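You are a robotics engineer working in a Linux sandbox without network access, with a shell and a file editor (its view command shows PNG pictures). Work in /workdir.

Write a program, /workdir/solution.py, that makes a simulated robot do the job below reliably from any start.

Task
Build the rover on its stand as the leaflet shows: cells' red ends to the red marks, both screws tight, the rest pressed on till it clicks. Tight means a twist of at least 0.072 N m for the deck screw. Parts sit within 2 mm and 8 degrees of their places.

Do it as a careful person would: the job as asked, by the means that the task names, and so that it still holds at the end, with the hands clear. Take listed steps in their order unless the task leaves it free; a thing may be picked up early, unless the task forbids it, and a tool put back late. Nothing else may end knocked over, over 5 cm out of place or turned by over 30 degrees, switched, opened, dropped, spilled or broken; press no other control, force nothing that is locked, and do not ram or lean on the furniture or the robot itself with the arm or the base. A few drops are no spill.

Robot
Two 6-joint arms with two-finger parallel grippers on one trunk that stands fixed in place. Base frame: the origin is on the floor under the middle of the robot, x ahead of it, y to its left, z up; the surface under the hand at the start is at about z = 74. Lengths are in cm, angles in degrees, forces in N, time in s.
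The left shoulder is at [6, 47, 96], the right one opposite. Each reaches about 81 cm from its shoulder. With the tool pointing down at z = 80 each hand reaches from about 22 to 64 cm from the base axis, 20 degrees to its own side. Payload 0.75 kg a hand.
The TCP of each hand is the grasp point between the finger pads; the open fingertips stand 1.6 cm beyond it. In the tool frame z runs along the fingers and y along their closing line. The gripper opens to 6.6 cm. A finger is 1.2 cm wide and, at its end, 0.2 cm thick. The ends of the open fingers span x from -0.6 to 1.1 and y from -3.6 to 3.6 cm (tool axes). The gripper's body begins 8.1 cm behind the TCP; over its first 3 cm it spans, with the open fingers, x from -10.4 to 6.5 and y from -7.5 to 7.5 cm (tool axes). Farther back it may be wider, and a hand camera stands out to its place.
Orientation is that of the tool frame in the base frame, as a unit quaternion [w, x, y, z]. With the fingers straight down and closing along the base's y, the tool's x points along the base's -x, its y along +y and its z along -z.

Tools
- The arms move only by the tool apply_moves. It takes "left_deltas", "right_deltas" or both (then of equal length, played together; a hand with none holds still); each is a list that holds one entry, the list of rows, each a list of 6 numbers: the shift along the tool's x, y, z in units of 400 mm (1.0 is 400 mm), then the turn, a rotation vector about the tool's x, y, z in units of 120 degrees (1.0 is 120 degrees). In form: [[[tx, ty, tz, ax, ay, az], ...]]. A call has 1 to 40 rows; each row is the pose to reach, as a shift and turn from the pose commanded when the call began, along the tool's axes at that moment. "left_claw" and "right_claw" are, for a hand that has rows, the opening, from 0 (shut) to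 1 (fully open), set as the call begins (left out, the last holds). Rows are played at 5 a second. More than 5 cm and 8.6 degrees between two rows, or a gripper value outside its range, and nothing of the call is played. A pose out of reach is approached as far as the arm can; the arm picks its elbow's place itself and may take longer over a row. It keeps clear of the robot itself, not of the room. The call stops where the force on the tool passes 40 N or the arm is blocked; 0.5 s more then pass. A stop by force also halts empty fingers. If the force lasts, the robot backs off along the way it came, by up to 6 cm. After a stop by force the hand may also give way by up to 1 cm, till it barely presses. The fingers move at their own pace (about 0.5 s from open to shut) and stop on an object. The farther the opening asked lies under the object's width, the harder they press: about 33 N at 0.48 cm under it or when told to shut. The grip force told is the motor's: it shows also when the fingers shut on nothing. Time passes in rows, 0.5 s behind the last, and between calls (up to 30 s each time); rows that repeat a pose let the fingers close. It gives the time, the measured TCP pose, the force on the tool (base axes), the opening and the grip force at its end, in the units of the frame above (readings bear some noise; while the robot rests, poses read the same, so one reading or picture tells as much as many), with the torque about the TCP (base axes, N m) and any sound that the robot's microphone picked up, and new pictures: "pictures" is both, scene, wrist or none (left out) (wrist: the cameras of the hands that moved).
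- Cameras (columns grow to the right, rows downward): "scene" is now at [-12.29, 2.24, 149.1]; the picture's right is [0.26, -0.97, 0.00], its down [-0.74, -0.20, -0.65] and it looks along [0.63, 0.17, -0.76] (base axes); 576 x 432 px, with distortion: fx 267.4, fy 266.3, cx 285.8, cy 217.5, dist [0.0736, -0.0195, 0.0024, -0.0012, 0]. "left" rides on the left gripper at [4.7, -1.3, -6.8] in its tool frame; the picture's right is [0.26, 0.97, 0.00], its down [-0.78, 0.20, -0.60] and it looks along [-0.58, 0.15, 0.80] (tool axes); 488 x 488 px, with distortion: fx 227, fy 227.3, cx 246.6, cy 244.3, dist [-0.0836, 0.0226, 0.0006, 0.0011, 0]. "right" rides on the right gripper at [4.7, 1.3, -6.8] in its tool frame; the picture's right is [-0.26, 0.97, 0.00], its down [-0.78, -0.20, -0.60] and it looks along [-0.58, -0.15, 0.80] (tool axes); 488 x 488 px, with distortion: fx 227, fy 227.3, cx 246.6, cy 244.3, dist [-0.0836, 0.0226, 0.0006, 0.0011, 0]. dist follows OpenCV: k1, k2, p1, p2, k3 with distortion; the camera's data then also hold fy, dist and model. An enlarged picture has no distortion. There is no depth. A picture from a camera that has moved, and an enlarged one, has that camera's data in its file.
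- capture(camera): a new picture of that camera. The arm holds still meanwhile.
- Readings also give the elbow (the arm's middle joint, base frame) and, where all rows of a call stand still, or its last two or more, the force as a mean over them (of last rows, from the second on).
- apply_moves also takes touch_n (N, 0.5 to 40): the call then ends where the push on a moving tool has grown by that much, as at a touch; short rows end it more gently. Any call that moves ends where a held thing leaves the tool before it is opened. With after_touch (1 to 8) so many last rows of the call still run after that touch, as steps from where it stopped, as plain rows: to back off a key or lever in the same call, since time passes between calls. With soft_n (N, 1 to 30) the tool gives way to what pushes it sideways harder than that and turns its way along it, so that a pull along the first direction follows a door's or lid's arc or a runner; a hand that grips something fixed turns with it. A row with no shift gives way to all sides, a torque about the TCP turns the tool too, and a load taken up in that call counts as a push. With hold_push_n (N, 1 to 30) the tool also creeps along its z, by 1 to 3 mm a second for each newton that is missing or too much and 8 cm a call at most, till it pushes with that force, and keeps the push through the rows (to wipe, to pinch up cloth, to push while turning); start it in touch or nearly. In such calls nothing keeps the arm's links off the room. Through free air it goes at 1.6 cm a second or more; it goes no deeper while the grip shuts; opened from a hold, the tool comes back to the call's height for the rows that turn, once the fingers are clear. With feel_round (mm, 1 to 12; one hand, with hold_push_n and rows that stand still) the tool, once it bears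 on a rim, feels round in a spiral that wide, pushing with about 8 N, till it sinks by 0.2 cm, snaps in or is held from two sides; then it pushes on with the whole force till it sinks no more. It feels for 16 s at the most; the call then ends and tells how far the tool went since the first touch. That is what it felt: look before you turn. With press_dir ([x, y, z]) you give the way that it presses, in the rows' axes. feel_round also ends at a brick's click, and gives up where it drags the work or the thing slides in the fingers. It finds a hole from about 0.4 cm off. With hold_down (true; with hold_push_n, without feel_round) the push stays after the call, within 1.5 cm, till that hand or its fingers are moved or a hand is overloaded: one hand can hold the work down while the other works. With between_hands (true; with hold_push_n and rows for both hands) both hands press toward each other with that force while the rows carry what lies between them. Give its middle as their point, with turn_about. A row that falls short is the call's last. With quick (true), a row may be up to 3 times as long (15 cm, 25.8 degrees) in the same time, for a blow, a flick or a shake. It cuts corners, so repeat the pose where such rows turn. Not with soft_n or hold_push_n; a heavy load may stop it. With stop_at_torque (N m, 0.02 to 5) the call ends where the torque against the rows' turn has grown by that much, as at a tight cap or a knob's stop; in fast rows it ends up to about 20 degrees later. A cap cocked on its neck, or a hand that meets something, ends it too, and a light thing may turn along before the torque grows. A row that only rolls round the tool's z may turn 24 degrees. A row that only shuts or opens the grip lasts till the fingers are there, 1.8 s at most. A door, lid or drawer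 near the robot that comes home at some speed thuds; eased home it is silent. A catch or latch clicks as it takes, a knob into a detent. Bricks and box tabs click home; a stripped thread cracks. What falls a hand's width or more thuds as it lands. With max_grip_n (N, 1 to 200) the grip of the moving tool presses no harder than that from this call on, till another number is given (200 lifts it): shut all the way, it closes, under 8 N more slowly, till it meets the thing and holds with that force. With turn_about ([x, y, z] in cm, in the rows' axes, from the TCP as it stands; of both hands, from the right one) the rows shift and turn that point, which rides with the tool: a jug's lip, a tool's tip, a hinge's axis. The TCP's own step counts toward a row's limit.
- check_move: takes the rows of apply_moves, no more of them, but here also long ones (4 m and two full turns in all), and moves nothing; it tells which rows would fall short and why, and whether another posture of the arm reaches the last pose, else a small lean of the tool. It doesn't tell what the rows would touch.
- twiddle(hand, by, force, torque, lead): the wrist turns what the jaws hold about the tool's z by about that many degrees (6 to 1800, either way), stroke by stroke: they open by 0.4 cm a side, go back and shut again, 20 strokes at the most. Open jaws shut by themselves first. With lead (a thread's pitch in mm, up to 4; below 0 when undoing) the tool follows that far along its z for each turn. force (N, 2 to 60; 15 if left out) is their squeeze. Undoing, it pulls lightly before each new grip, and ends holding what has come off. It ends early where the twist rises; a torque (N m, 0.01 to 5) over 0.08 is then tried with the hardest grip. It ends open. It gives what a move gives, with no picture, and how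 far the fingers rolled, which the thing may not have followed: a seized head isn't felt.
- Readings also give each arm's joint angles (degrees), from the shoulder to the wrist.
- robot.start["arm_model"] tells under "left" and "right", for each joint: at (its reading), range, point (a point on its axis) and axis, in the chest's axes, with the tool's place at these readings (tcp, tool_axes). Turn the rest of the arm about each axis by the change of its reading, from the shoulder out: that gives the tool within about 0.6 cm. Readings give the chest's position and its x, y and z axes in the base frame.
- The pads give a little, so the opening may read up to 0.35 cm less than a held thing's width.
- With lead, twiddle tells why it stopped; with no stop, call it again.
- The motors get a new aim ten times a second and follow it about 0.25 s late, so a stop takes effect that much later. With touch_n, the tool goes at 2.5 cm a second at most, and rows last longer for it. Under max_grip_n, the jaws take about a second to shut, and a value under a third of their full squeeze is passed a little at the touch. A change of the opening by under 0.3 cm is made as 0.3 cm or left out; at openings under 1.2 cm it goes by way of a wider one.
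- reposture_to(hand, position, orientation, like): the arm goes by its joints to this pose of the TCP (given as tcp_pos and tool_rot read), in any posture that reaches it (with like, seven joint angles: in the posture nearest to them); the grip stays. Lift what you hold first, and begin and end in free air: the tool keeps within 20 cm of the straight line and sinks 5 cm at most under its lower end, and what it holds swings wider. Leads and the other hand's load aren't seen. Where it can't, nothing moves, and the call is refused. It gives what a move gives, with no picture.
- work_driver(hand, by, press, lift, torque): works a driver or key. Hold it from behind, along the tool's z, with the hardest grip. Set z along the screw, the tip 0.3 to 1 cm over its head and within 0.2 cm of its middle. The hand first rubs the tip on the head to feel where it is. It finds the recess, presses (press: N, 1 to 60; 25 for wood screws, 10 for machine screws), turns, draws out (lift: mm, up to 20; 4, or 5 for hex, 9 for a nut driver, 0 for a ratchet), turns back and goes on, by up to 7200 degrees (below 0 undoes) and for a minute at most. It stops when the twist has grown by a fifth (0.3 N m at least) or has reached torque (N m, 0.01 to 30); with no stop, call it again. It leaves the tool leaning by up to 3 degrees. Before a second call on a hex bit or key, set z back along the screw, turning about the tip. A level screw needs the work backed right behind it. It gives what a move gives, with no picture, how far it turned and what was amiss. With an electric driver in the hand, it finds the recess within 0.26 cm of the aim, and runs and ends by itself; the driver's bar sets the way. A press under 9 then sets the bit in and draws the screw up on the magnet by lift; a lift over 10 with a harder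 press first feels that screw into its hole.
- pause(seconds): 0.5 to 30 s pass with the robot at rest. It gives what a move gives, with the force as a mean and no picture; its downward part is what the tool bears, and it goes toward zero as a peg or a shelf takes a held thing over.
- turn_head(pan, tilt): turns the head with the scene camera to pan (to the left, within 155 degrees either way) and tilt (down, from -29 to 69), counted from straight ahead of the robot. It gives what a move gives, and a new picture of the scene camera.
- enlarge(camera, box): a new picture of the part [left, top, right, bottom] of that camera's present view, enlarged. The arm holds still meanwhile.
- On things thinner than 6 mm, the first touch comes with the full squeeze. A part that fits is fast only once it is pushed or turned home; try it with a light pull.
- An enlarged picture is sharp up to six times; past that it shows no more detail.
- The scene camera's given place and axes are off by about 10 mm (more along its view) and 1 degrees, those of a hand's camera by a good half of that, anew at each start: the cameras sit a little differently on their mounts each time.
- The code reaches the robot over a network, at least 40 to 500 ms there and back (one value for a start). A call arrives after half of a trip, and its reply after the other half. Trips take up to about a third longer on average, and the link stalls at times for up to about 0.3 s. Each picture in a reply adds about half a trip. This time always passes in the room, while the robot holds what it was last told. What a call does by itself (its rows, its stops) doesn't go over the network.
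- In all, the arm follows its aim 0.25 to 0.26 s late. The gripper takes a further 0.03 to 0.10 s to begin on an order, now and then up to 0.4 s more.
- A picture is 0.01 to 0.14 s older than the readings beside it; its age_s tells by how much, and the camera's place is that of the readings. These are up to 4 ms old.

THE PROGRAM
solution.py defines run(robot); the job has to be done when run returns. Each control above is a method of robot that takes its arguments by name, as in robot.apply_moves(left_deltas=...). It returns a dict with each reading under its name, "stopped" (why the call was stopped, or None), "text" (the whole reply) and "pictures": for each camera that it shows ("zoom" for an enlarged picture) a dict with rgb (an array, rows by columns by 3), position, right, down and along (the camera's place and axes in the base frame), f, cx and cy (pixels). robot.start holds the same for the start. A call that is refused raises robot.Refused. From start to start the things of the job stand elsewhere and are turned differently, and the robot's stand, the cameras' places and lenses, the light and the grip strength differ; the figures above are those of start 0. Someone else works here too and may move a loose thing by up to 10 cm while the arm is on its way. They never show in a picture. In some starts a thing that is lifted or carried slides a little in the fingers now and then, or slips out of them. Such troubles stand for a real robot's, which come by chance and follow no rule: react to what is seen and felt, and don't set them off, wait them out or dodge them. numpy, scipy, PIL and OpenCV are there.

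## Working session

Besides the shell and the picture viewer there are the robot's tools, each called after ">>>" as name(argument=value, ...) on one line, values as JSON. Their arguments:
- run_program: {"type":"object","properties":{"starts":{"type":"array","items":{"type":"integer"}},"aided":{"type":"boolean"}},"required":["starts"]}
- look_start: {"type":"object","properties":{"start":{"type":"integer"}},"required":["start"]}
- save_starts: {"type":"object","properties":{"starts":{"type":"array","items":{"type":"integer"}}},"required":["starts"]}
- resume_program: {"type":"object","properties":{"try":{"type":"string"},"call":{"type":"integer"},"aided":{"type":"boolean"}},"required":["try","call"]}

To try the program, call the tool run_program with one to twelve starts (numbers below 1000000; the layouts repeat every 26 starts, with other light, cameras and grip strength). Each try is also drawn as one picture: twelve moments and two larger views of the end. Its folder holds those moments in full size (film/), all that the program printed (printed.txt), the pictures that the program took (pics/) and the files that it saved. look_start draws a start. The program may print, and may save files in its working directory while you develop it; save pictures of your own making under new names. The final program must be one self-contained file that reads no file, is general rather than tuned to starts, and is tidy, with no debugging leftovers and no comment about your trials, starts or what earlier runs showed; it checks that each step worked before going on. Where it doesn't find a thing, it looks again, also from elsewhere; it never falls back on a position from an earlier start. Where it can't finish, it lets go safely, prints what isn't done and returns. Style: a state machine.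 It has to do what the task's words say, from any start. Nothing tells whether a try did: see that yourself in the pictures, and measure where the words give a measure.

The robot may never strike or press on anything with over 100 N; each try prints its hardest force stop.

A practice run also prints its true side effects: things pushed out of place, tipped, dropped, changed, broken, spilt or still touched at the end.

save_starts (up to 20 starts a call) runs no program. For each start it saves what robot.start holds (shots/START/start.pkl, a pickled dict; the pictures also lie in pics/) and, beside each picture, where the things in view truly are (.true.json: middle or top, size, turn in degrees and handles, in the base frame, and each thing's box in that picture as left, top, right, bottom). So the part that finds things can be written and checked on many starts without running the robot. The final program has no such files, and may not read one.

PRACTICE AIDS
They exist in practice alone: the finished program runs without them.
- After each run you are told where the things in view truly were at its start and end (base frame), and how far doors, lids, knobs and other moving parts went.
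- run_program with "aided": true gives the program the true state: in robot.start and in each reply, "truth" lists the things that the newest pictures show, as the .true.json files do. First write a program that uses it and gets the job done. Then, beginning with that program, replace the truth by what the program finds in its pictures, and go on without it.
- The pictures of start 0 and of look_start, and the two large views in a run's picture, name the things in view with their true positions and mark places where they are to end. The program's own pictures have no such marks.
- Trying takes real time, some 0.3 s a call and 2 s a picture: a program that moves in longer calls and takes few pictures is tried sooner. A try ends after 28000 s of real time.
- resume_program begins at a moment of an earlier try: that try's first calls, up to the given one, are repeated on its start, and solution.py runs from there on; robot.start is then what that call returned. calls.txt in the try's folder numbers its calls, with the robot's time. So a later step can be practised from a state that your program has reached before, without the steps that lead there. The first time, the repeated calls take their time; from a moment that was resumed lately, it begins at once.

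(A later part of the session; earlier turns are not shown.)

```bash
cd /workdir && wc -l src/*.py dev/*.py dev/*.sh && cat dev/mk.sh && cat src/h_job.py
```

```text
   171 src/a_core.py
   157 src/b_geom.py
   193 src/c_shapes.py
   382 src/d_vision.py
   282 src/e_arm.py
   341 src/f_bench.py
   374 src/g_plan.py
   390 src/h_job.py
    34 dev/bundle.py
   130 dev/core.py
     4 dev/d.py
    26 dev/e1.py
    12 dev/e10.py
    20 dev/e11.py
    32 dev/e2.py
    24 dev/e3.py
    15 dev/e4.py
    37 dev/e5.py
    19 dev/e6.py
    16 dev/e7.py
    21 dev/e8.py
     4 dev/e9.py
     4 dev/ed.py
   117 dev/geom.py
    99 dev/hook.py
    11 dev/k.py
     8 dev/k2.py
    11 dev/lg.py
    28 dev/m_chassis.py
    15 dev/m_driver.py
    42 dev/m_finger.py
    25 dev/m_finger2.py
    66 dev/m_parts.py
    30 dev/m_parts2.py
    16 dev/m_stand.py
     9 dev/m_stand2.py
     5 dev/mt.py
     7 dev/o.py
    16 dev/rf.py
    42 dev/s.py
   113 dev/shapes.py
    15 dev/t1.py
    18 dev/t10.py
    23 dev/t11.py
     8 dev/t12.py
    13 dev/t13.py
     6 dev/t14.py
    16 dev/t15.py
    16 dev/t16.py
    10 dev/t17.py
     4 dev/t18.py
    14 dev/t19.py
     9 dev/t2.py
    11 dev/t20.py
    10 dev/t21.py
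    26 dev/t3.py
    13 dev/t4.py
    16 dev/t5.py
    22 dev/t6.py
    35 dev/t7.py
    26 dev/t8.py
    13 dev/t9.py
    93 dev/vis0.py
    55 dev/x0.py
    50 dev/x1.py
     3 dev/mk.sh
     4 dev/n.sh
  3877 total
#!/bin/bash
# mk.sh [dev files...] -> solution.py
cd /workdir; cat src/*.py $(for f in "$@"; do echo dev/$f.py; done) > solution.py; python3 -c "import ast;ast.parse(open('solution.py').read())" && wc -l solution.py


# ---------------------------------------------------------------- the job

MEDIUM, CREEP = (1.2, 4.0), (0.3, 2.0)
PUSHES = (8, 14, 19, 24)  # N
CAUGHT = 0.35  # a part that stops farther than this from its seat has caught on something
TAPS = [(0, 0)] * 3 + [(0.13 * np.cos(2.4 * k), 0.13 * np.sin(2.4 * k)) for k in range(6)]  # offsets for tries at a seat
PATIENCE = 10  # failures in a row


class Job:
    """A state machine: each state is a method that does one step, checks it, and gives the next state."""

    def __init__(self, robot):
        self.robot, self.bench, self.todo = robot, Bench(robot), list(SEATS)
        self.arm, self.plan, self.failures, self.shunned = self.bench.arms[0], None, 0, []
        self.last_seen, self.sought, self.undone, self.calibrated, self.grip_width = {}, [], [], False, 0

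    def run(self, state=None):
        state = state or self.survey
        while state:
            try:
                state = state()
            except (Trouble, self.robot.Refused) as trouble:
                print(f"{state.__name__}: {trouble}")
                self.failures += 1
                state = self.recover if self.failures < PATIENCE + 3 else None
        for line in self.undone + [f"the {seat.kind} is not fitted" for seat in self.todo]:
            print("Not done:", line)

    def use(self, arm):
        """Makes an arm the one at work; the other is parked."""
        self.bench.park(self.bench.arms[arm is self.bench.arms[0]])
        self.arm = arm
        return arm

    def face(self, point, distances):
        """Brings the nearer hand's camera to bear on a point. Gives the arm, or None if neither can do that."""
        bench = self.bench
        for arm in sorted(bench.arms, key=lambda arm: norm(SHOULDER[arm.hand] - point) + 15 * arm.parked):
            if len(bench.viewpoints(arm, point, distances)):
                bench.go_and_face(self.use(arm), point, distances)
                return arm
        return None

    def lose(self, part):
        self.last_seen[part.kind] = part.centre
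        self.bench.loose = [other for other in self.bench.loose if other is not part]

    def survey(self):
        bench = self.bench
        for arm in bench.arms:
            bench.park(arm)
        self.robot.turn_head(pan=0, tilt=52)
        view = bench.overview()
        bench.find_station(view)
        bench.survey(view)
        return self.calibrate

    def calibrate(self):
        """Each arm learns its errors from views of its fingers and of the chassis, then checks the parts on its side."""
        bench = self.bench
        for arm in bench.arms:
            self.use(arm)
            for opening in (FULL_OPENING, 3.5, 2.0):
                arm.set_opening(opening)
                bench.see_fingers(arm)
            arm.set_opening(FULL_OPENING)
            middle = bench.rover[:3, 3]
            bench.go_and_face(arm, middle, (14, 18))
            postures, visited = bench.viewpoints(arm, middle, (9, 13)), []
            for _ in range(10):
                if bench.see_rover(arm):
                    visited.append(arm.joints)
                if len(visited) == 6:
                    break
                apart = np.linalg.norm(postures[:, None] - np.array(visited + [arm.joints]), axis=2).min(1)
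                best = (np.minimum(apart, 80) - 0.2 * np.linalg.norm(postures - arm.joints, axis=1)).argmax()
                bench.go(arm, postures[best])
                postures = np.delete(postures, best, 0)
            if len(visited) < 3:
                raise Trouble(f"the {arm.hand} hand's camera does not show the chassis")
            self.inspect([part for part in bench.loose if (part.centre[1] > 0) == (arm.hand == "left")], arm)
        self.calibrated = True
        return self.choose

    def inspect(self, parts, arm=None):
        """Takes a close look at parts, and strikes off those that aren't there."""
        bench, distances = self.bench, (10, 14, 18)
        while parts := [part for part in parts if not part.inspected and part in bench.loose]:
            part = min(parts, key=lambda part: norm(part.centre - self.arm.tips()[:3, 3]))
            if arm and len(bench.viewpoints(arm, part.centre, distances)):
                bench.go_and_face(arm, part.centre, distances)
            elif arm or not self.face(part.centre, distances):
                self.lose(part)
                continue
            for other in parts:
                x, y, z = apply(inv(self.arm.eye()), other.centre)
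                if other is part or (np.hypot(x, y) < 0.7 * z and z < 24):
                    bench.see_part(self.arm, other, 2.5)
            if not part.inspected:
                self.lose(part)

    def later_obstacles(self, part):
        """What will be on the bench when a part's turn comes."""
        bench, kinds = self.bench, [seat.kind for seat in self.todo]
        earlier = self.todo[:kinds.index(part.kind) + kinds.count(part.kind) - 1]
        gone = [other for other in bench.loose if other.kind in kinds[:kinds.index(part.kind)]]
        return bench.things(gone) + [Thing(seat.kind, bench.rover @ seat.pose) for seat in earlier]

    def choose(self):
        """Decides what comes next: to find a missing part, to shift one that will be hard to get at, or to fit one."""
        if not self.todo or self.failures >= PATIENCE:
            return self.finish
        bench, seat = self.bench, self.todo[0]
        self.inspect(bench.loose)
        for kind in (other.kind for other in self.todo):
            if bench.missing(kind) > 0 and (kind == seat.kind or kind not in self.sought):
                self.sought.append(kind)
                return self.hunt
        for part in bench.loose:
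            if not part.vetted and part.shifts < 2 and part.kind in (other.kind for other in self.todo):
                cost = pick_cost(bench, part, self.later_obstacles(part))
                if cost > AWKWARD:
                    self.plan = shift_plan(bench, part)
                    if self.plan.cost + 2 < cost:
                        return self.pick
                part.vetted = True
        parts = [part for part in bench.loose if part.kind == seat.kind]
        self.plan = best_plan(bench, [part for part in parts if part.perched] or parts, seat, self.shunned)
        return self.pick

    def hunt(self):
        """Looks for a missing part: where it was last, then from the head, then all over the table with the hands."""
        bench, kind = self.bench, self.sought[-1]

        def confirmed(candidates):
            for part in candidates:
                bench.loose.append(part)
                self.inspect([part])
                if part in bench.loose:
                    return True
            return False

        def scan(place):
            arm = self.face(place, (14, 18))
            if not arm:
                return False
            view = arm.camera.look(arm.eye(), place[None], 11)
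            return (confirmed(bench.candidates(view, kind, 2, RESTS[kind], 0.55, arm.fingers()))
                    or confirmed(bench.perched_candidates(view, kind, arm.fingers())))

        def from_the_head():
            for arm in bench.arms:
                bench.park(arm)
            return confirmed(bench.candidates(bench.overview(), kind, 3, RESTS[kind], 0.5))

        last = self.last_seen.get(kind, apply(bench.rover, 10 * EY)) * [1, 1, 0] + (TABLE_TOP + 2) * EZ
        grid = np.array(list(itertools.product(range(26, 72, 14), range(-63, 64, 14), [TABLE_TOP + 1])), float)
        grid = sorted(grid[bench.inside(grid) > -8], key=lambda place: norm(place - last))
        if scan(last) or from_the_head() or any(map(scan, grid)):
            self.sought = [other for other in self.sought if other != kind]
        elif kind == self.todo[0].kind:
            raise Trouble(f"the {kind} is nowhere to be seen")
        return self.choose

    def touch_table(self, tips):
        """Lowers the fingertips from near a pose onto the table, and learns their height from that."""
        arm = self.arm
        down = shift(0, 0, -over_table(tips, arm.opening)) @ tips
        arm.slide(shift(0, 0, -0.15) @ down, CREEP, free=False)
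        arm.push(down, 0 * EZ, -3 * EZ, np.zeros(3), 2)
        note('  touch', over_table(arm.tips(), arm.opening).round(2))
        arm.touches(lambda state: arm.tips(None, state), np.zeros(3), -EZ, over_table(arm.tips(), arm.opening))

    def pick(self):
        bench, plan, arm, part = self.bench, self.plan, self.use(self.plan.arm), self.plan.part
        tips = part.pose @ plan.pick
        bench.go(arm, arm.solve(backed(tips, way_in(tips))), plan.opening)
        part.inspected = False
        for share in (0.35, 0):
            if not bench.see_part(arm, part, 0.8) and not part.inspected:
                self.shunned.append(plan.grasp)
                raise Trouble(f"the {part.kind} is not where it was")
            tips = part.pose @ plan.pick
            arm.slide(backed(tips, share * way_in(tips)), MEDIUM if share else SLOW)
        arm.settle(tips, (0.1, 1))
        for _ in range(3 if part.kind == "screw" and not part.perched else 0):
            self.touch_table(tips)
            bench.see_part(arm, part, 0.5)
            tips = part.pose @ plan.pick
            note('  off', (tips - arm.tips())[:3, 3])
            if abs((tips - arm.tips())[:2, 3] @ unit(tips[:2, 0])) < 0.15:
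                break
            arm.slide(shift(0, 0, 0.4) @ arm.tips())
            arm.settle(shift(0, 0, 0.15) @ tips)
        part.inspected = False
        arm.set_opening(0)
        if not (-0.4 < arm.opening - plan.width < 0.15 if plan.width else arm.opening > 0.15):
            self.shunned.append(plan.grasp)
            raise Trouble(f"the grip on the {part.kind} is {arm.opening} cm wide, which doesn't fit")
        arm.carry(part, shift(*(inv(arm.tips()) @ tips)[:3, 3] * [1, 0, 1]) @ inv(plan.grasp))
        self.grip_width = arm.opening
        bench.loose.remove(part)
        arm.slide(shift(0, 0, 2.5) @ arm.tips(), (0.8, 3))
        return self.carry if plan.width else self.set_down

    def see_load(self, view=None):
        """Finds how the part sits in the fingers, where it may have slid."""
        bench, arm = self.bench, self.arm
        if not bench.see_load(arm, view) and not bench.see_load(arm, None, SLID_DOUBTS):
            raise Trouble(f"the {arm.load.kind} can't be made out in the fingers")

    def carry(self):
        """Brings the part over its goal; if the way it is held doesn't allow for that goal, another is planned."""
        bench, arm, seat = self.bench, self.arm, self.todo[0]

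        def lead_in():
            return bench.rover[:3, :3] @ seat.way * (seat.stroke + 1.5) if self.plan.direct else -2.5 * EZ

        self.see_load()
        for _ in range(3):
            tips = self.plan.goal @ inv(arm.held())
            if hand_costs(arm, tips, arm.opening + RELEASE_SLACK, bench.things(), lead_in(), HELD_GIVE) == np.inf:
                self.plan = best_plan(bench, [arm.load], seat, self.shunned)
            if not self.plan.direct:
                return self.set_down
            before = arm.held()
            bench.go(arm, arm.solve(backed(self.plan.goal @ inv(before), lead_in())))
            self.see_load()
            if path_lengths(np.array([before, arm.held()]), 0.3, 4)[0] < 1:
                return self.insert
        raise Trouble(f"the {seat.kind} does not stay put in the fingers")

    def release(self, slack):
        """Opens the fingers a little and draws the hand back."""
        arm = self.arm
        arm.relax()
        if arm.shut and arm.opening > 0.2:
            arm.set_opening(arm.opening + slack + 0.1)
        arm.carry(None)
        tips = arm.tips()
        arm.slide(backed(tips, way_in(tips)), MEDIUM)

    def set_down(self):
        """Puts the part down on the table."""
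        bench, arm, part, plan = self.bench, self.arm, self.arm.load, self.plan
        bench.go(arm, arm.solve(shift(0, 0, 2.5) @ plan.goal @ inv(arm.held())))
        if plan.width:
            self.see_load()
        arm.slide(shift(0, 0, -0.05) @ plan.goal @ inv(arm.held()), free=False)
        part.pose = laid(part.kind, arm.tips() @ arm.held())
        part.perched, part.vetted, part.shifts = False, bool(plan.width), part.shifts + (not plan.width)
        bench.loose.append(part)
        self.release(PICK_SLACK)
        bench.see_part(arm, part, 1.5)
        return self.choose

    def press(self, tips, point):
        """Pushes harder and harder till there is a click."""
        thrust = self.bench.rover[:3, :3] @ self.todo[0].thrust
        for before, force in zip((0,) + PUSHES, PUSHES):
            if "snap" not in self.arm.heard:
                self.arm.push(tips, thrust * before, thrust * force, point)
                report(self, force)

    def insert(self):
        """Lowers the part into its seat. Where it catches, looks how far off it is, lifts it and tries again."""
        bench, arm, part, seat, goal = self.bench, self.arm, self.arm.load, self.todo[0], self.plan.goal
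        way, spot = bench.rover[:3, :3] @ seat.way, seat.spots[0]

        def tips(short, aside=(0, 0)):
            offset = np.roll(seat.way, 1) * aside[0] + np.roll(seat.way, 2) * aside[1] - seat.way * short
            return shift(*bench.rover[:3, :3] @ offset) @ goal @ inv(arm.held())

        def carried(state):
            return arm.tips(None, state) @ arm.held(state)

        def gap():
            return (apply(goal, spot) - apply(carried(arm.state), spot)) @ way

        def look():
            view = arm.camera.look(arm.eye(), apply(goal, part.shape.hull), 2.5)
            bench.see_rover(arm, view)
            view.eye = arm.eye()
            return view

        arm.heard = ""
        arm.shaken(bench.rover[:3, 3])
        bench.see_rover(arm)
        for aside in TAPS:
            arm.slide(tips(seat.stroke + 0.35, aside))
            look()
            arm.settle(tips(seat.stroke + 0.3, aside), (0.045, 0.5))
            arm.slide(tips(0, aside), CREEP, free=False)
            if part.kind != "screw" or gap() < CAUGHT:
                arm.push(tips(0, aside), way * 0, way * 3, apply(arm.held(), spot), 2)
            report(self, 0)
            if gap() < CAUGHT or "snap" in arm.heard:
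                break
            arm.relax()
            arm.shaken(bench.rover[:3, 3])
            self.see_load(look())
            if abs(gap() - seat.stroke) < 0.3:
                arm.touches(carried, spot, way, gap() - seat.stroke)
            report(self, 'caught')
            arm.slide(shift(*way * (gap() - seat.stroke - 0.4)) @ arm.tips())
        else:
            self.shunned.append(inv(arm.held()))
            self.plan = Shift(bench, part, arm)
            raise Trouble(f"the {part.kind} does not go into its place")
        if seat.clicks:
            self.press(tips(0, aside), apply(arm.held(), spot))
        part.pose, part.perched = bench.rover @ seat.pose, True
        bench.loose.append(part)
        self.release(RELEASE_SLACK)
        return self.check

    def check(self):
        """Looks whether the part that was put in is in its place."""
        bench, arm, seat, part = self.bench, self.arm, self.todo[0], self.plan.part
        goal, clicked = bench.rover @ seat.pose, "snap" in arm.heard
        view = arm.camera.look(arm.eye(), apply(goal, part.shape.hull), 2.5)
        arm.shaken(bench.rover[:3, 3])
        bench.see_rover(arm, view)
        view.eye = arm.eye()
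        fit = locate(view, part.shape, [goal], 0.7, (0.15, 0.15, 0.15, 3, 3, 3), arm.fingers() + drawn(bench.things([part])))
        note('  check', clicked, fit and (round(fit.score, 2), log6(inv(goal) @ fit.pose)))
        if not clicked and (not fit or fit.score < 0.45 or path_lengths(np.array([goal, fit.pose]), 0.45, 8)[0] > 1):
            part.inspected = False
            raise Trouble(f"the {part.kind} is not in its place")
        return self.poke if seat.clicks and not clicked else self.advance

    def poke(self):
        """Presses the part home with shut fingertips."""
        bench, seat = self.bench, self.todo[0]
        way, thrust = bench.rover[:3, :3] @ seat.way, bench.rover[:3, :3] @ seat.thrust
        for spot in apply(bench.rover @ seat.pose, seat.spots):
            arm, tips = poke_pose(bench, spot, way, unit(thrust))
            bench.go(self.use(arm), arm.solve(backed(tips, 2 * way)), 0)
            arm.heard = ""
            arm.shaken(bench.rover[:3, 3])
            bench.see_rover(arm)
            arm.settle(backed(tips, 0.8 * way), (0.1, 1))
            arm.slide(tips, CREEP, free=False)
            self.poking = tips
            self.press(tips, np.zeros(3))
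            arm.relax()
            arm.slide(backed(tips, 2.5 * way), MEDIUM)
            if "snap" in arm.heard:
                return self.advance
        self.undone.append(f"the {seat.kind} has not clicked")
        return self.advance

    def advance(self):
        seat = self.todo.pop(0)
        self.bench.loose.remove(self.plan.part)
        self.bench.add_to_rover(Thing(seat.kind, self.bench.rover @ seat.pose))
        self.failures, self.shunned = 0, []
        return self.choose

    def recover(self):
        """Gets the arm at work into a known state, clear of things."""
        bench, arm = self.bench, self.arm
        arm.renew_aim()
        if arm.load and arm.opening < max(self.grip_width - 0.6, 0.12):
            arm.load.pose = arm.tips() @ arm.held()
            self.lose(arm.load)
            arm.carry(None)
        if arm.load:
            if bench.room(arm, arm.joints) < 0.5:
                arm.slide(shift(0, 0, 2) @ arm.tips())
            if self.plan.width and self.failures % 2 and self.failures < PATIENCE:
                return self.carry
            self.plan = Shift(bench, arm.load, arm)
            if self.plan.cost < np.inf:
                return self.set_down
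            raise Trouble(f"there is no place to put the {arm.load.kind} down")
        if bench.fitted and bench.room(arm, arm.joints) < 1.5:
            self.release(PICK_SLACK)
        return self.finish if self.failures >= PATIENCE else self.choose if self.calibrated else self.survey

    def finish(self):
        for arm in self.bench.arms:
            self.bench.park(arm)


def run(robot):
    Job(robot).run()
```

```bash
cd /workdir && cat src/e_arm.py
```

```text
# ---------------------------------------------------------------- cameras and arms

class Trouble(Exception):
    """A step did not work out."""


def camera_pose(picture):
    return pose(np.c_[picture["right"], picture["down"], picture["along"]], picture["position"])


class Camera:
    def __init__(self, robot, name):
        first = robot.start["pictures"][name]
        self.robot, self.name, self.tint = robot, name, table_tint(first["rgb"])
        self.size, self.focal = np.array(first["rgb"].shape[1::-1]), first["f"]
        self.centre, self.bulge = np.array([first["cx"], first["cy"]]), first.get("dist", (0, 0))

    def enlarged(self, slopes):
        """An enlarged picture that holds the rays (x, y, 1) with these slopes."""
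        slopes = np.clip(slopes, -1.3, 1.3)
        r2 = (slopes ** 2).sum(1, keepdims=True)
        pixels = slopes * (1 + self.bulge[0] * r2 + self.bulge[1] * r2 ** 2) * self.focal + self.centre
        low, high = np.clip(pixels.min(0), 0, self.size), np.clip(pixels.max(0), 0, self.size)
        half = self.size / 2 * np.clip(((high - low) / self.size).max(), 1 / 6, 0.96)
        middle = np.clip((low + high) / 2, half, self.size - half)
        window = [int(round(v)) for v in np.r_[middle - half, middle + half]]
        return self.robot.enlarge(camera=self.name, box=window)["pictures"]["zoom"]

    def look(self, eye, points, margin):
        """A view of points, with a margin (cm) round them."""
        seen = apply(inv(eye), points)
        depth = np.maximum(seen[:, 2:], 0.5)
        picture = self.enlarged(np.vstack([(seen[:, :2] + m) / depth for m in (-margin, margin)]))
        return View(balanced(picture["rgb"], self.tint), picture["f"], (picture["cx"] - 0.5, picture["cy"] - 0.5), eye)


FULL_OPENING = 6.6
TIPS = shift(0.3, 0, 1.7)  # the frame of the fingertips in that of the tool
STIFFNESS = np.radians([185.0, 200, 325, 63, 70, 20])  # N m a degree
HAND_MIDDLE = np.array([0, 0, -10.0])
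FAST, SLOW = (4.0, 7.0), (0.5, 2.0)  # cm and degrees a row

# What is learnt about an arm from pictures: where its base stands, the zeros of its joints, how the camera sits,
# what is left over at the present place, and how the load sits in the fingers.
BASE, ZEROS, MOUNT, LOCAL, GRIP = (np.arange(6) + 6 * k for k in range(5))
DOUBTS = np.array([(1.3, 1.3, 0.3, 0.3, 0.3, 0.8), (0.7, 0.4, 0.4, 3.5, 1.5, 2.2), (0.35, 0.35, 0.6, 0.5, 0.6, 0.6),
                   (0.025, 0.025, 0.025, 0.08, 0.08, 0.08), (0, 0, 0, 0, 0, 0)])

# How far the motors stop short of their aims: by a bias and a band of friction, both growing with the hand's lever.
BIAS, BIAS_RATE = np.array([(0, 0.13, -0.31, 0, 0, 0), (0, 3.17, 0, 4.6, 2.5, 0)])
BAND, BAND_RATE = np.array([(0.14, 0.33, 0.33, 0.14, 0.15, 0.16), (0, 1.58, 0, 0, 0, 0)])
SCATTER = np.array([0.15, 0.25, 0.3, 0.45, 0.4, 0.45])

# Spheres that cover the hand, in the frame of the fingertips. Those of the fingers, mostly mere points, move with them.
HAND_SPHERES = np.array([(0, y, -11.5, 2.1) for y in (-5.8, -2.9, 0, 2.9, 5.8)] + [
    (-0.2, 0, -15, 3.8), (-0.2, 0, -18.5, 3.6), (-5.2, 0, -14, 2.6), (-8.3, 0, -13.2, 2.8), (3.8, 0, -12.5, 2.4),
    (4.5, -1.3, -9.5, 1.6), (4.5, 1.3, -9.5, 1.6)])
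FINGER_SPHERES = np.array([(x, y, -back, 0) for back in (0, 0.4, 0.9, 1.5, 2.2, 3, 4)
                           for x in np.linspace(-0.5 - 0.365 * back, 0.5 + 0.195 * back, 3 if back < 2 else 4)
                           for y in (0.103 * back, 0.143 + 0.448 * back)]
                          + [(x, 1.7, -back, 1.4) for back in (5.8, 8) for x in (-1.6, 0.6)])


def hand_spheres(tips, opening):
    """Centres (..., n, 3) and radii of the spheres of a hand at poses (..., 4, 4) of its fingertips."""
    local = np.vstack([HAND_SPHERES, FINGER_SPHERES, FINGER_SPHERES * [1, -1, 1, 1]])
    sides = np.repeat([0, 0.5, -0.5], [len(HAND_SPHERES), len(FINGER_SPHERES), len(FINGER_SPHERES)])
    centres = local[:, :3] + (np.asarray(opening)[..., None] * sides)[..., None] * EY
    return centres @ np.swapaxes(tips[..., :3, :3], -1, -2) + tips[..., None, :3, 3], local[:, 3]


class Arm:
    """One arm. Its joints are the motors' angles; its poses are those of the true fingertips on the bench."""

    def __init__(self, robot, hand):
        self.robot, self.hand, self.camera = robot, hand, Camera(robot, hand)
        self.state, self.doubt = np.zeros(DOUBTS.size), np.diag(DOUBTS.ravel() ** 2)
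        self.bias, self.band, self.weight = BIAS.copy(), BAND.copy(), 0.0
        self.joints, self.load, self.seat, self.in_step, self.parked = None, None, np.eye(4), False, False
        self.shut, self.heard = False, ""
        self.read(robot.start)
        self.aim = self.reading
        self.mount = inv(self.reading @ TIPS) @ camera_pose(robot.start["pictures"][hand])

    def read(self, reply):
        w, x, y, z = reply[self.hand + "_tool_rot"]
        self.reading = pose(Rotation.from_quat([x, y, z, w]).as_matrix(), reply[self.hand + "_tcp_pos"])
        self.opening, self.heard = reply[self.hand + "_gripper_width"], self.heard + str(reply.get("heard") or "")
        rough = np.delete(reply[self.hand + "_joint angles"], 2).astype(float)
        weights = 1 / np.repeat([0.012, 0.06], 3)
        slopes = rates(functools.partial(forward, self.hand), rough, np.zeros(3)) * weights[:, None]
        left_over = step_to(forward(self.hand, rough), self.reading, np.zeros(3)) * weights
        joints = rough + np.linalg.solve(slopes.T @ slopes + np.eye(6) / 0.03 ** 2, slopes.T @ left_over)
        if self.joints is not None:
            self.forget(np.exp(-norm(joints - self.joints) / 60))
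        self.joints = joints

    def forget(self, kept):
        """What was left over at one place holds less at another."""
        fade = np.ones(len(self.state))
        fade[LOCAL] = kept
        self.state = self.state * fade
        self.doubt = self.doubt * np.outer(fade, fade) + np.diag(DOUBTS.ravel() ** 2 * (1 - fade ** 2))

    def shaken(self, point):
        """The work, to which the arm's base is reckoned, may have slid a little about a point."""
        arm = SHOULDER[self.hand] - point
        ways = np.array([(0.1, 0, 0, 0, 0, 0), (0, 0.1, 0, 0, 0, 0), np.r_[np.radians(np.cross(EZ, arm)), EZ] * 0.6])
        self.doubt[np.ix_(BASE, BASE)] += ways.T @ ways

    def carry(self, load, seat=np.eye(4), doubts=np.zeros(6)):
        """Notes what the fingers hold, where, and how well that is known."""
        self.load, self.seat = load, seat
        self.state[GRIP] = self.doubt[GRIP] = self.doubt[:, GRIP] = 0
        self.doubt[GRIP, GRIP] = np.square(doubts)

    def base(self, state):
        return nudged(np.eye(4), SHOULDER[self.hand], state[BASE])

    def tips(self, joints=None, state=None):
        joints, state = self.joints if joints is None else joints, self.state if state is None else state
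        return self.base(state) @ forward(self.hand, joints + state[ZEROS]) @ TIPS @ exp6(state[LOCAL])

    def solve(self, tips):
        """The joints for poses of the fingertips; NaN out of reach."""
        return inverse(self.hand, inv(self.base(self.state)) @ tips @ inv(TIPS @ exp6(self.state[LOCAL]))) - self.state[ZEROS]

    def lens(self, state):
        return self.mount @ exp6(state[MOUNT])

    def eye(self, state=None):
        state = self.state if state is None else state
        return self.tips(None, state) @ self.lens(state)

    def held(self, state=None):
        """The pose of the load in the frame of the fingertips."""
        return nudged(self.seat, np.zeros(3), (self.state if state is None else state)[GRIP])

    def spread(self, predict, point):
        slopes = rates(predict, self.state, point)
        return slopes @ self.doubt @ slopes.T

    def learn(self, predict, seen, information, point, floor=(0.01, 0.1)):
        """Takes in that a pose, which depends on the state, was seen."""
        slopes = rates(predict, self.state, point)
        noise = np.linalg.inv(information + 1e-4 * np.eye(6)) + np.diag(np.repeat(floor, 3) ** 2)
        gain = np.linalg.solve(slopes @ self.doubt @ slopes.T + noise, slopes @ self.doubt).T
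        self.state = self.state + gain @ step_to(predict(self.state), seen, point)
        self.doubt = self.doubt - gain @ slopes @ self.doubt

    def touches(self, predict, point, way, short):
        """Takes in that a point of a pose has met something, though it seemed to be short of it along a way."""
        seen = predict(self.state)
        information = np.zeros((6, 6))
        information[:3, :3] = np.outer(way, way) / 0.04 ** 2
        self.learn(predict, shift(*way * short) @ seen, information, point)

    def fingers(self):
        """The fingers as (shape, pose) pairs."""
        return [(Shape(solids), self.tips()) for solids in finger_solids(self.opening)]

    def hiding(self):
        """The fingers and their load as (shape, pose) pairs."""
        return self.fingers() + ([(self.load.shape, self.tips() @ self.held())] if self.load else [])

    def spheres(self, joints, opening=None, loaded=True):
        """Centres (..., n, 3) and radii of spheres that cover the arm and its load."""
        tips, (elbow, wrist) = self.tips(joints), links(self.hand, joints)[:2]
        centres, radii = hand_spheres(tips, self.opening if opening is None else opening)
        limbs = [wrist + (elbow - wrist) * share for share in np.linspace(0, 1, 7)]
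        limbs += [elbow + (SHOULDER[self.hand] - elbow) * share for share in (0.17, 0.34, 0.5)]
        load = apply(self.held(), self.load.shape.hull) if self.load and loaded else np.zeros((0, 3))
        load = load @ np.swapaxes(tips[..., :3, :3], -1, -2) + tips[..., None, :3, 3]
        return (np.concatenate([centres, np.stack(limbs, -2), load], -2),
                np.r_[radii, np.full(len(limbs), 4.0), np.zeros(load.shape[-2])])

    def yielding(self, joints, force, point=np.zeros(3)):
        """How far the aims have to lie beyond the joints to give a force at a point of the fingertips' frame."""
        return joint_torques(self.hand, joints, apply(TIPS, point), force) / STIFFNESS

    def aims(self, joints, ways):
        """The aims that bring the motors to these joints as they turn these ways."""
        lever = joint_torques(self.hand, joints, HAND_MIDDLE, EZ)
        return (joints + self.bias + BIAS_RATE * lever + (self.band + BAND_RATE * abs(lever)) * ways
                + self.yielding(joints, self.weight * EZ))

    def note_lags(self, aim, ways, travel):
        """Learns from where the motors came to rest after a move through free air."""
        miss = aim - self.aims(self.joints, ways)
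        if abs(miss).max() > 4:
            self.in_step = False
            raise Trouble(f"the {self.hand} arm did not get where it was sent")
        usual = np.clip(miss, -SCATTER, SCATTER)
        self.bias += (0.8 * (miss - usual) + (0.15 if travel > 5 else 0.3) * usual) * abs(ways)
        self.band = np.clip(self.band + 0.05 * usual * ways, 0.6 * BAND, 1.5 * BAND)

    def play(self, aims, opening=None, **options):
        """Sends tool poses as rows."""
        steps = np.concatenate([self.aim[None], aims])
        parts = np.ceil(path_lengths(steps, 4.9, 8.4) + 1e-6).astype(int)
        aims = np.concatenate([between(a, b, n + 1)[1:] for a, b, n in zip(steps, steps[1:], parts)])
        if opening is not None:
            self.shut = opening == 0
            options[self.hand + "_claw"] = float(np.clip(opening / FULL_OPENING, 0, 1))
        for some in np.array_split(aims, -(-len(aims) // 40)):
            rows = [(log6(inv(self.aim) @ t) / np.repeat([40, 120], 3)).tolist() for t in some]
            reply = self.robot.apply_moves(**{self.hand + "_deltas": [rows]}, **options)
            self.read(reply)
            self.aim = some[-1]
            if reply["stopped"]:
                self.aim, self.in_step = self.reading, False
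                raise Trouble(f"the {self.hand} arm was stopped: {reply['stopped']}")

    def paced(self, path, pace):
        """Joints for the rows along a path, with a gentle start and end."""
        lengths = np.maximum(path_lengths(forward(self.hand, path), *pace), abs(np.diff(path, axis=0)).max(1) / 10)
        along = np.r_[0, np.cumsum(lengths + 1e-9)]
        marks = along[-1] - np.array([0.5, 0.15, 0])
        if marks[0] > 0.6:
            marks = np.r_[np.linspace(0.4, marks[0], int(np.ceil(marks[0] - 0.4)) + 1)[:-1], marks]
        return np.transpose([np.interp(marks[marks > 0], along, column) for column in path.T])

    def follow(self, paths, pace=FAST, opening=None, free=True):
        """Moves along paths of joints, making up for the motors' friction."""
        before = self.joints
        rows = np.vstack([self.paced(path, pace) for path in paths])
        ways = np.tanh(np.diff(np.vstack([before, rows]), axis=0) / 0.004)
        aims = self.aims(np.vstack([before, rows, rows[[-1, -1]]]), np.vstack([0.7 * ways[0], ways, ways[[-1, -1]]]))
        self.play(forward(self.hand, aims), opening)
        if free:
            steady = ways[-1] * (ways[-3:] * ways[-1] > 0.8).all(0)
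            self.note_lags(aims[-1], steady, norm(self.joints - before))

    def line(self, goal, start=None):
        """The joints on the straight way of the fingertips to a pose."""
        start = self.tips() if start is None else start
        path = self.solve(between(start, goal, int(path_lengths(np.array([start, goal]), 0.5, 2)[0]) + 3))
        if joint_margin(path).min() < -2:
            raise Trouble(f"the {self.hand} arm can't reach")
        return path

    def slide(self, goal, pace=SLOW, **options):
        self.follow([self.line(goal)], pace, **options)

    def settle(self, goal, within=(0.06, 0.5)):
        """Brings the fingertips to a pose close by, until the motors read it."""
        for _ in range(4):
            if path_lengths(np.array([self.tips(), goal]), *within)[0] < 1:
                break
            self.slide(goal)

    def push(self, goal, first, last, point, rows=4):
        """With the fingertips held up near a pose, changes the force that a point of their frame gives."""
        joints = self.solve(goal)
        yields = self.yielding(joints, np.linspace(first, last, rows + 1)[[*range(1, rows + 1), -1]], point)
        self.play(forward(self.hand, self.aims(joints, np.tanh(yields / 0.2)) + yields))

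    def feel(self, way, force, width):
        """Feels round for a fit in a spiral of a width (mm), then pushes home."""
        direction = (self.base(self.state) @ self.aim)[:3, :3].T @ way
        reply = self.robot.apply_moves(**{self.hand + "_deltas": [[[0] * 6] * 3]}, hold_push_n=force, feel_round=width,
                                       press_dir=direction.tolist())
        self.read(reply)
        self.renew_aim()

    def relax(self):
        """Takes back any push."""
        self.play(np.array([forward(self.hand, self.aims(self.joints, np.zeros(6)))] * 2))

    def set_opening(self, opening, **options):
        self.play(np.array([self.aim] * 4), opening, **options)

    def renew_aim(self):
        """Gives the arm an aim that is known outright: to stay where it is."""
        self.bias = BIAS.copy()
        aim = forward(self.hand, self.aims(self.joints, np.zeros(6)))
        x, y, z, w = Rotation.from_matrix(aim[:3, :3]).as_quat().tolist()
        self.read(self.robot.reposture_to(hand=self.hand, position=aim[:3, 3].tolist(), orientation=[w, x, y, z],
                                          like=np.insert(self.joints, 2, 0).tolist()))
        self.aim, self.in_step = aim, True
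```

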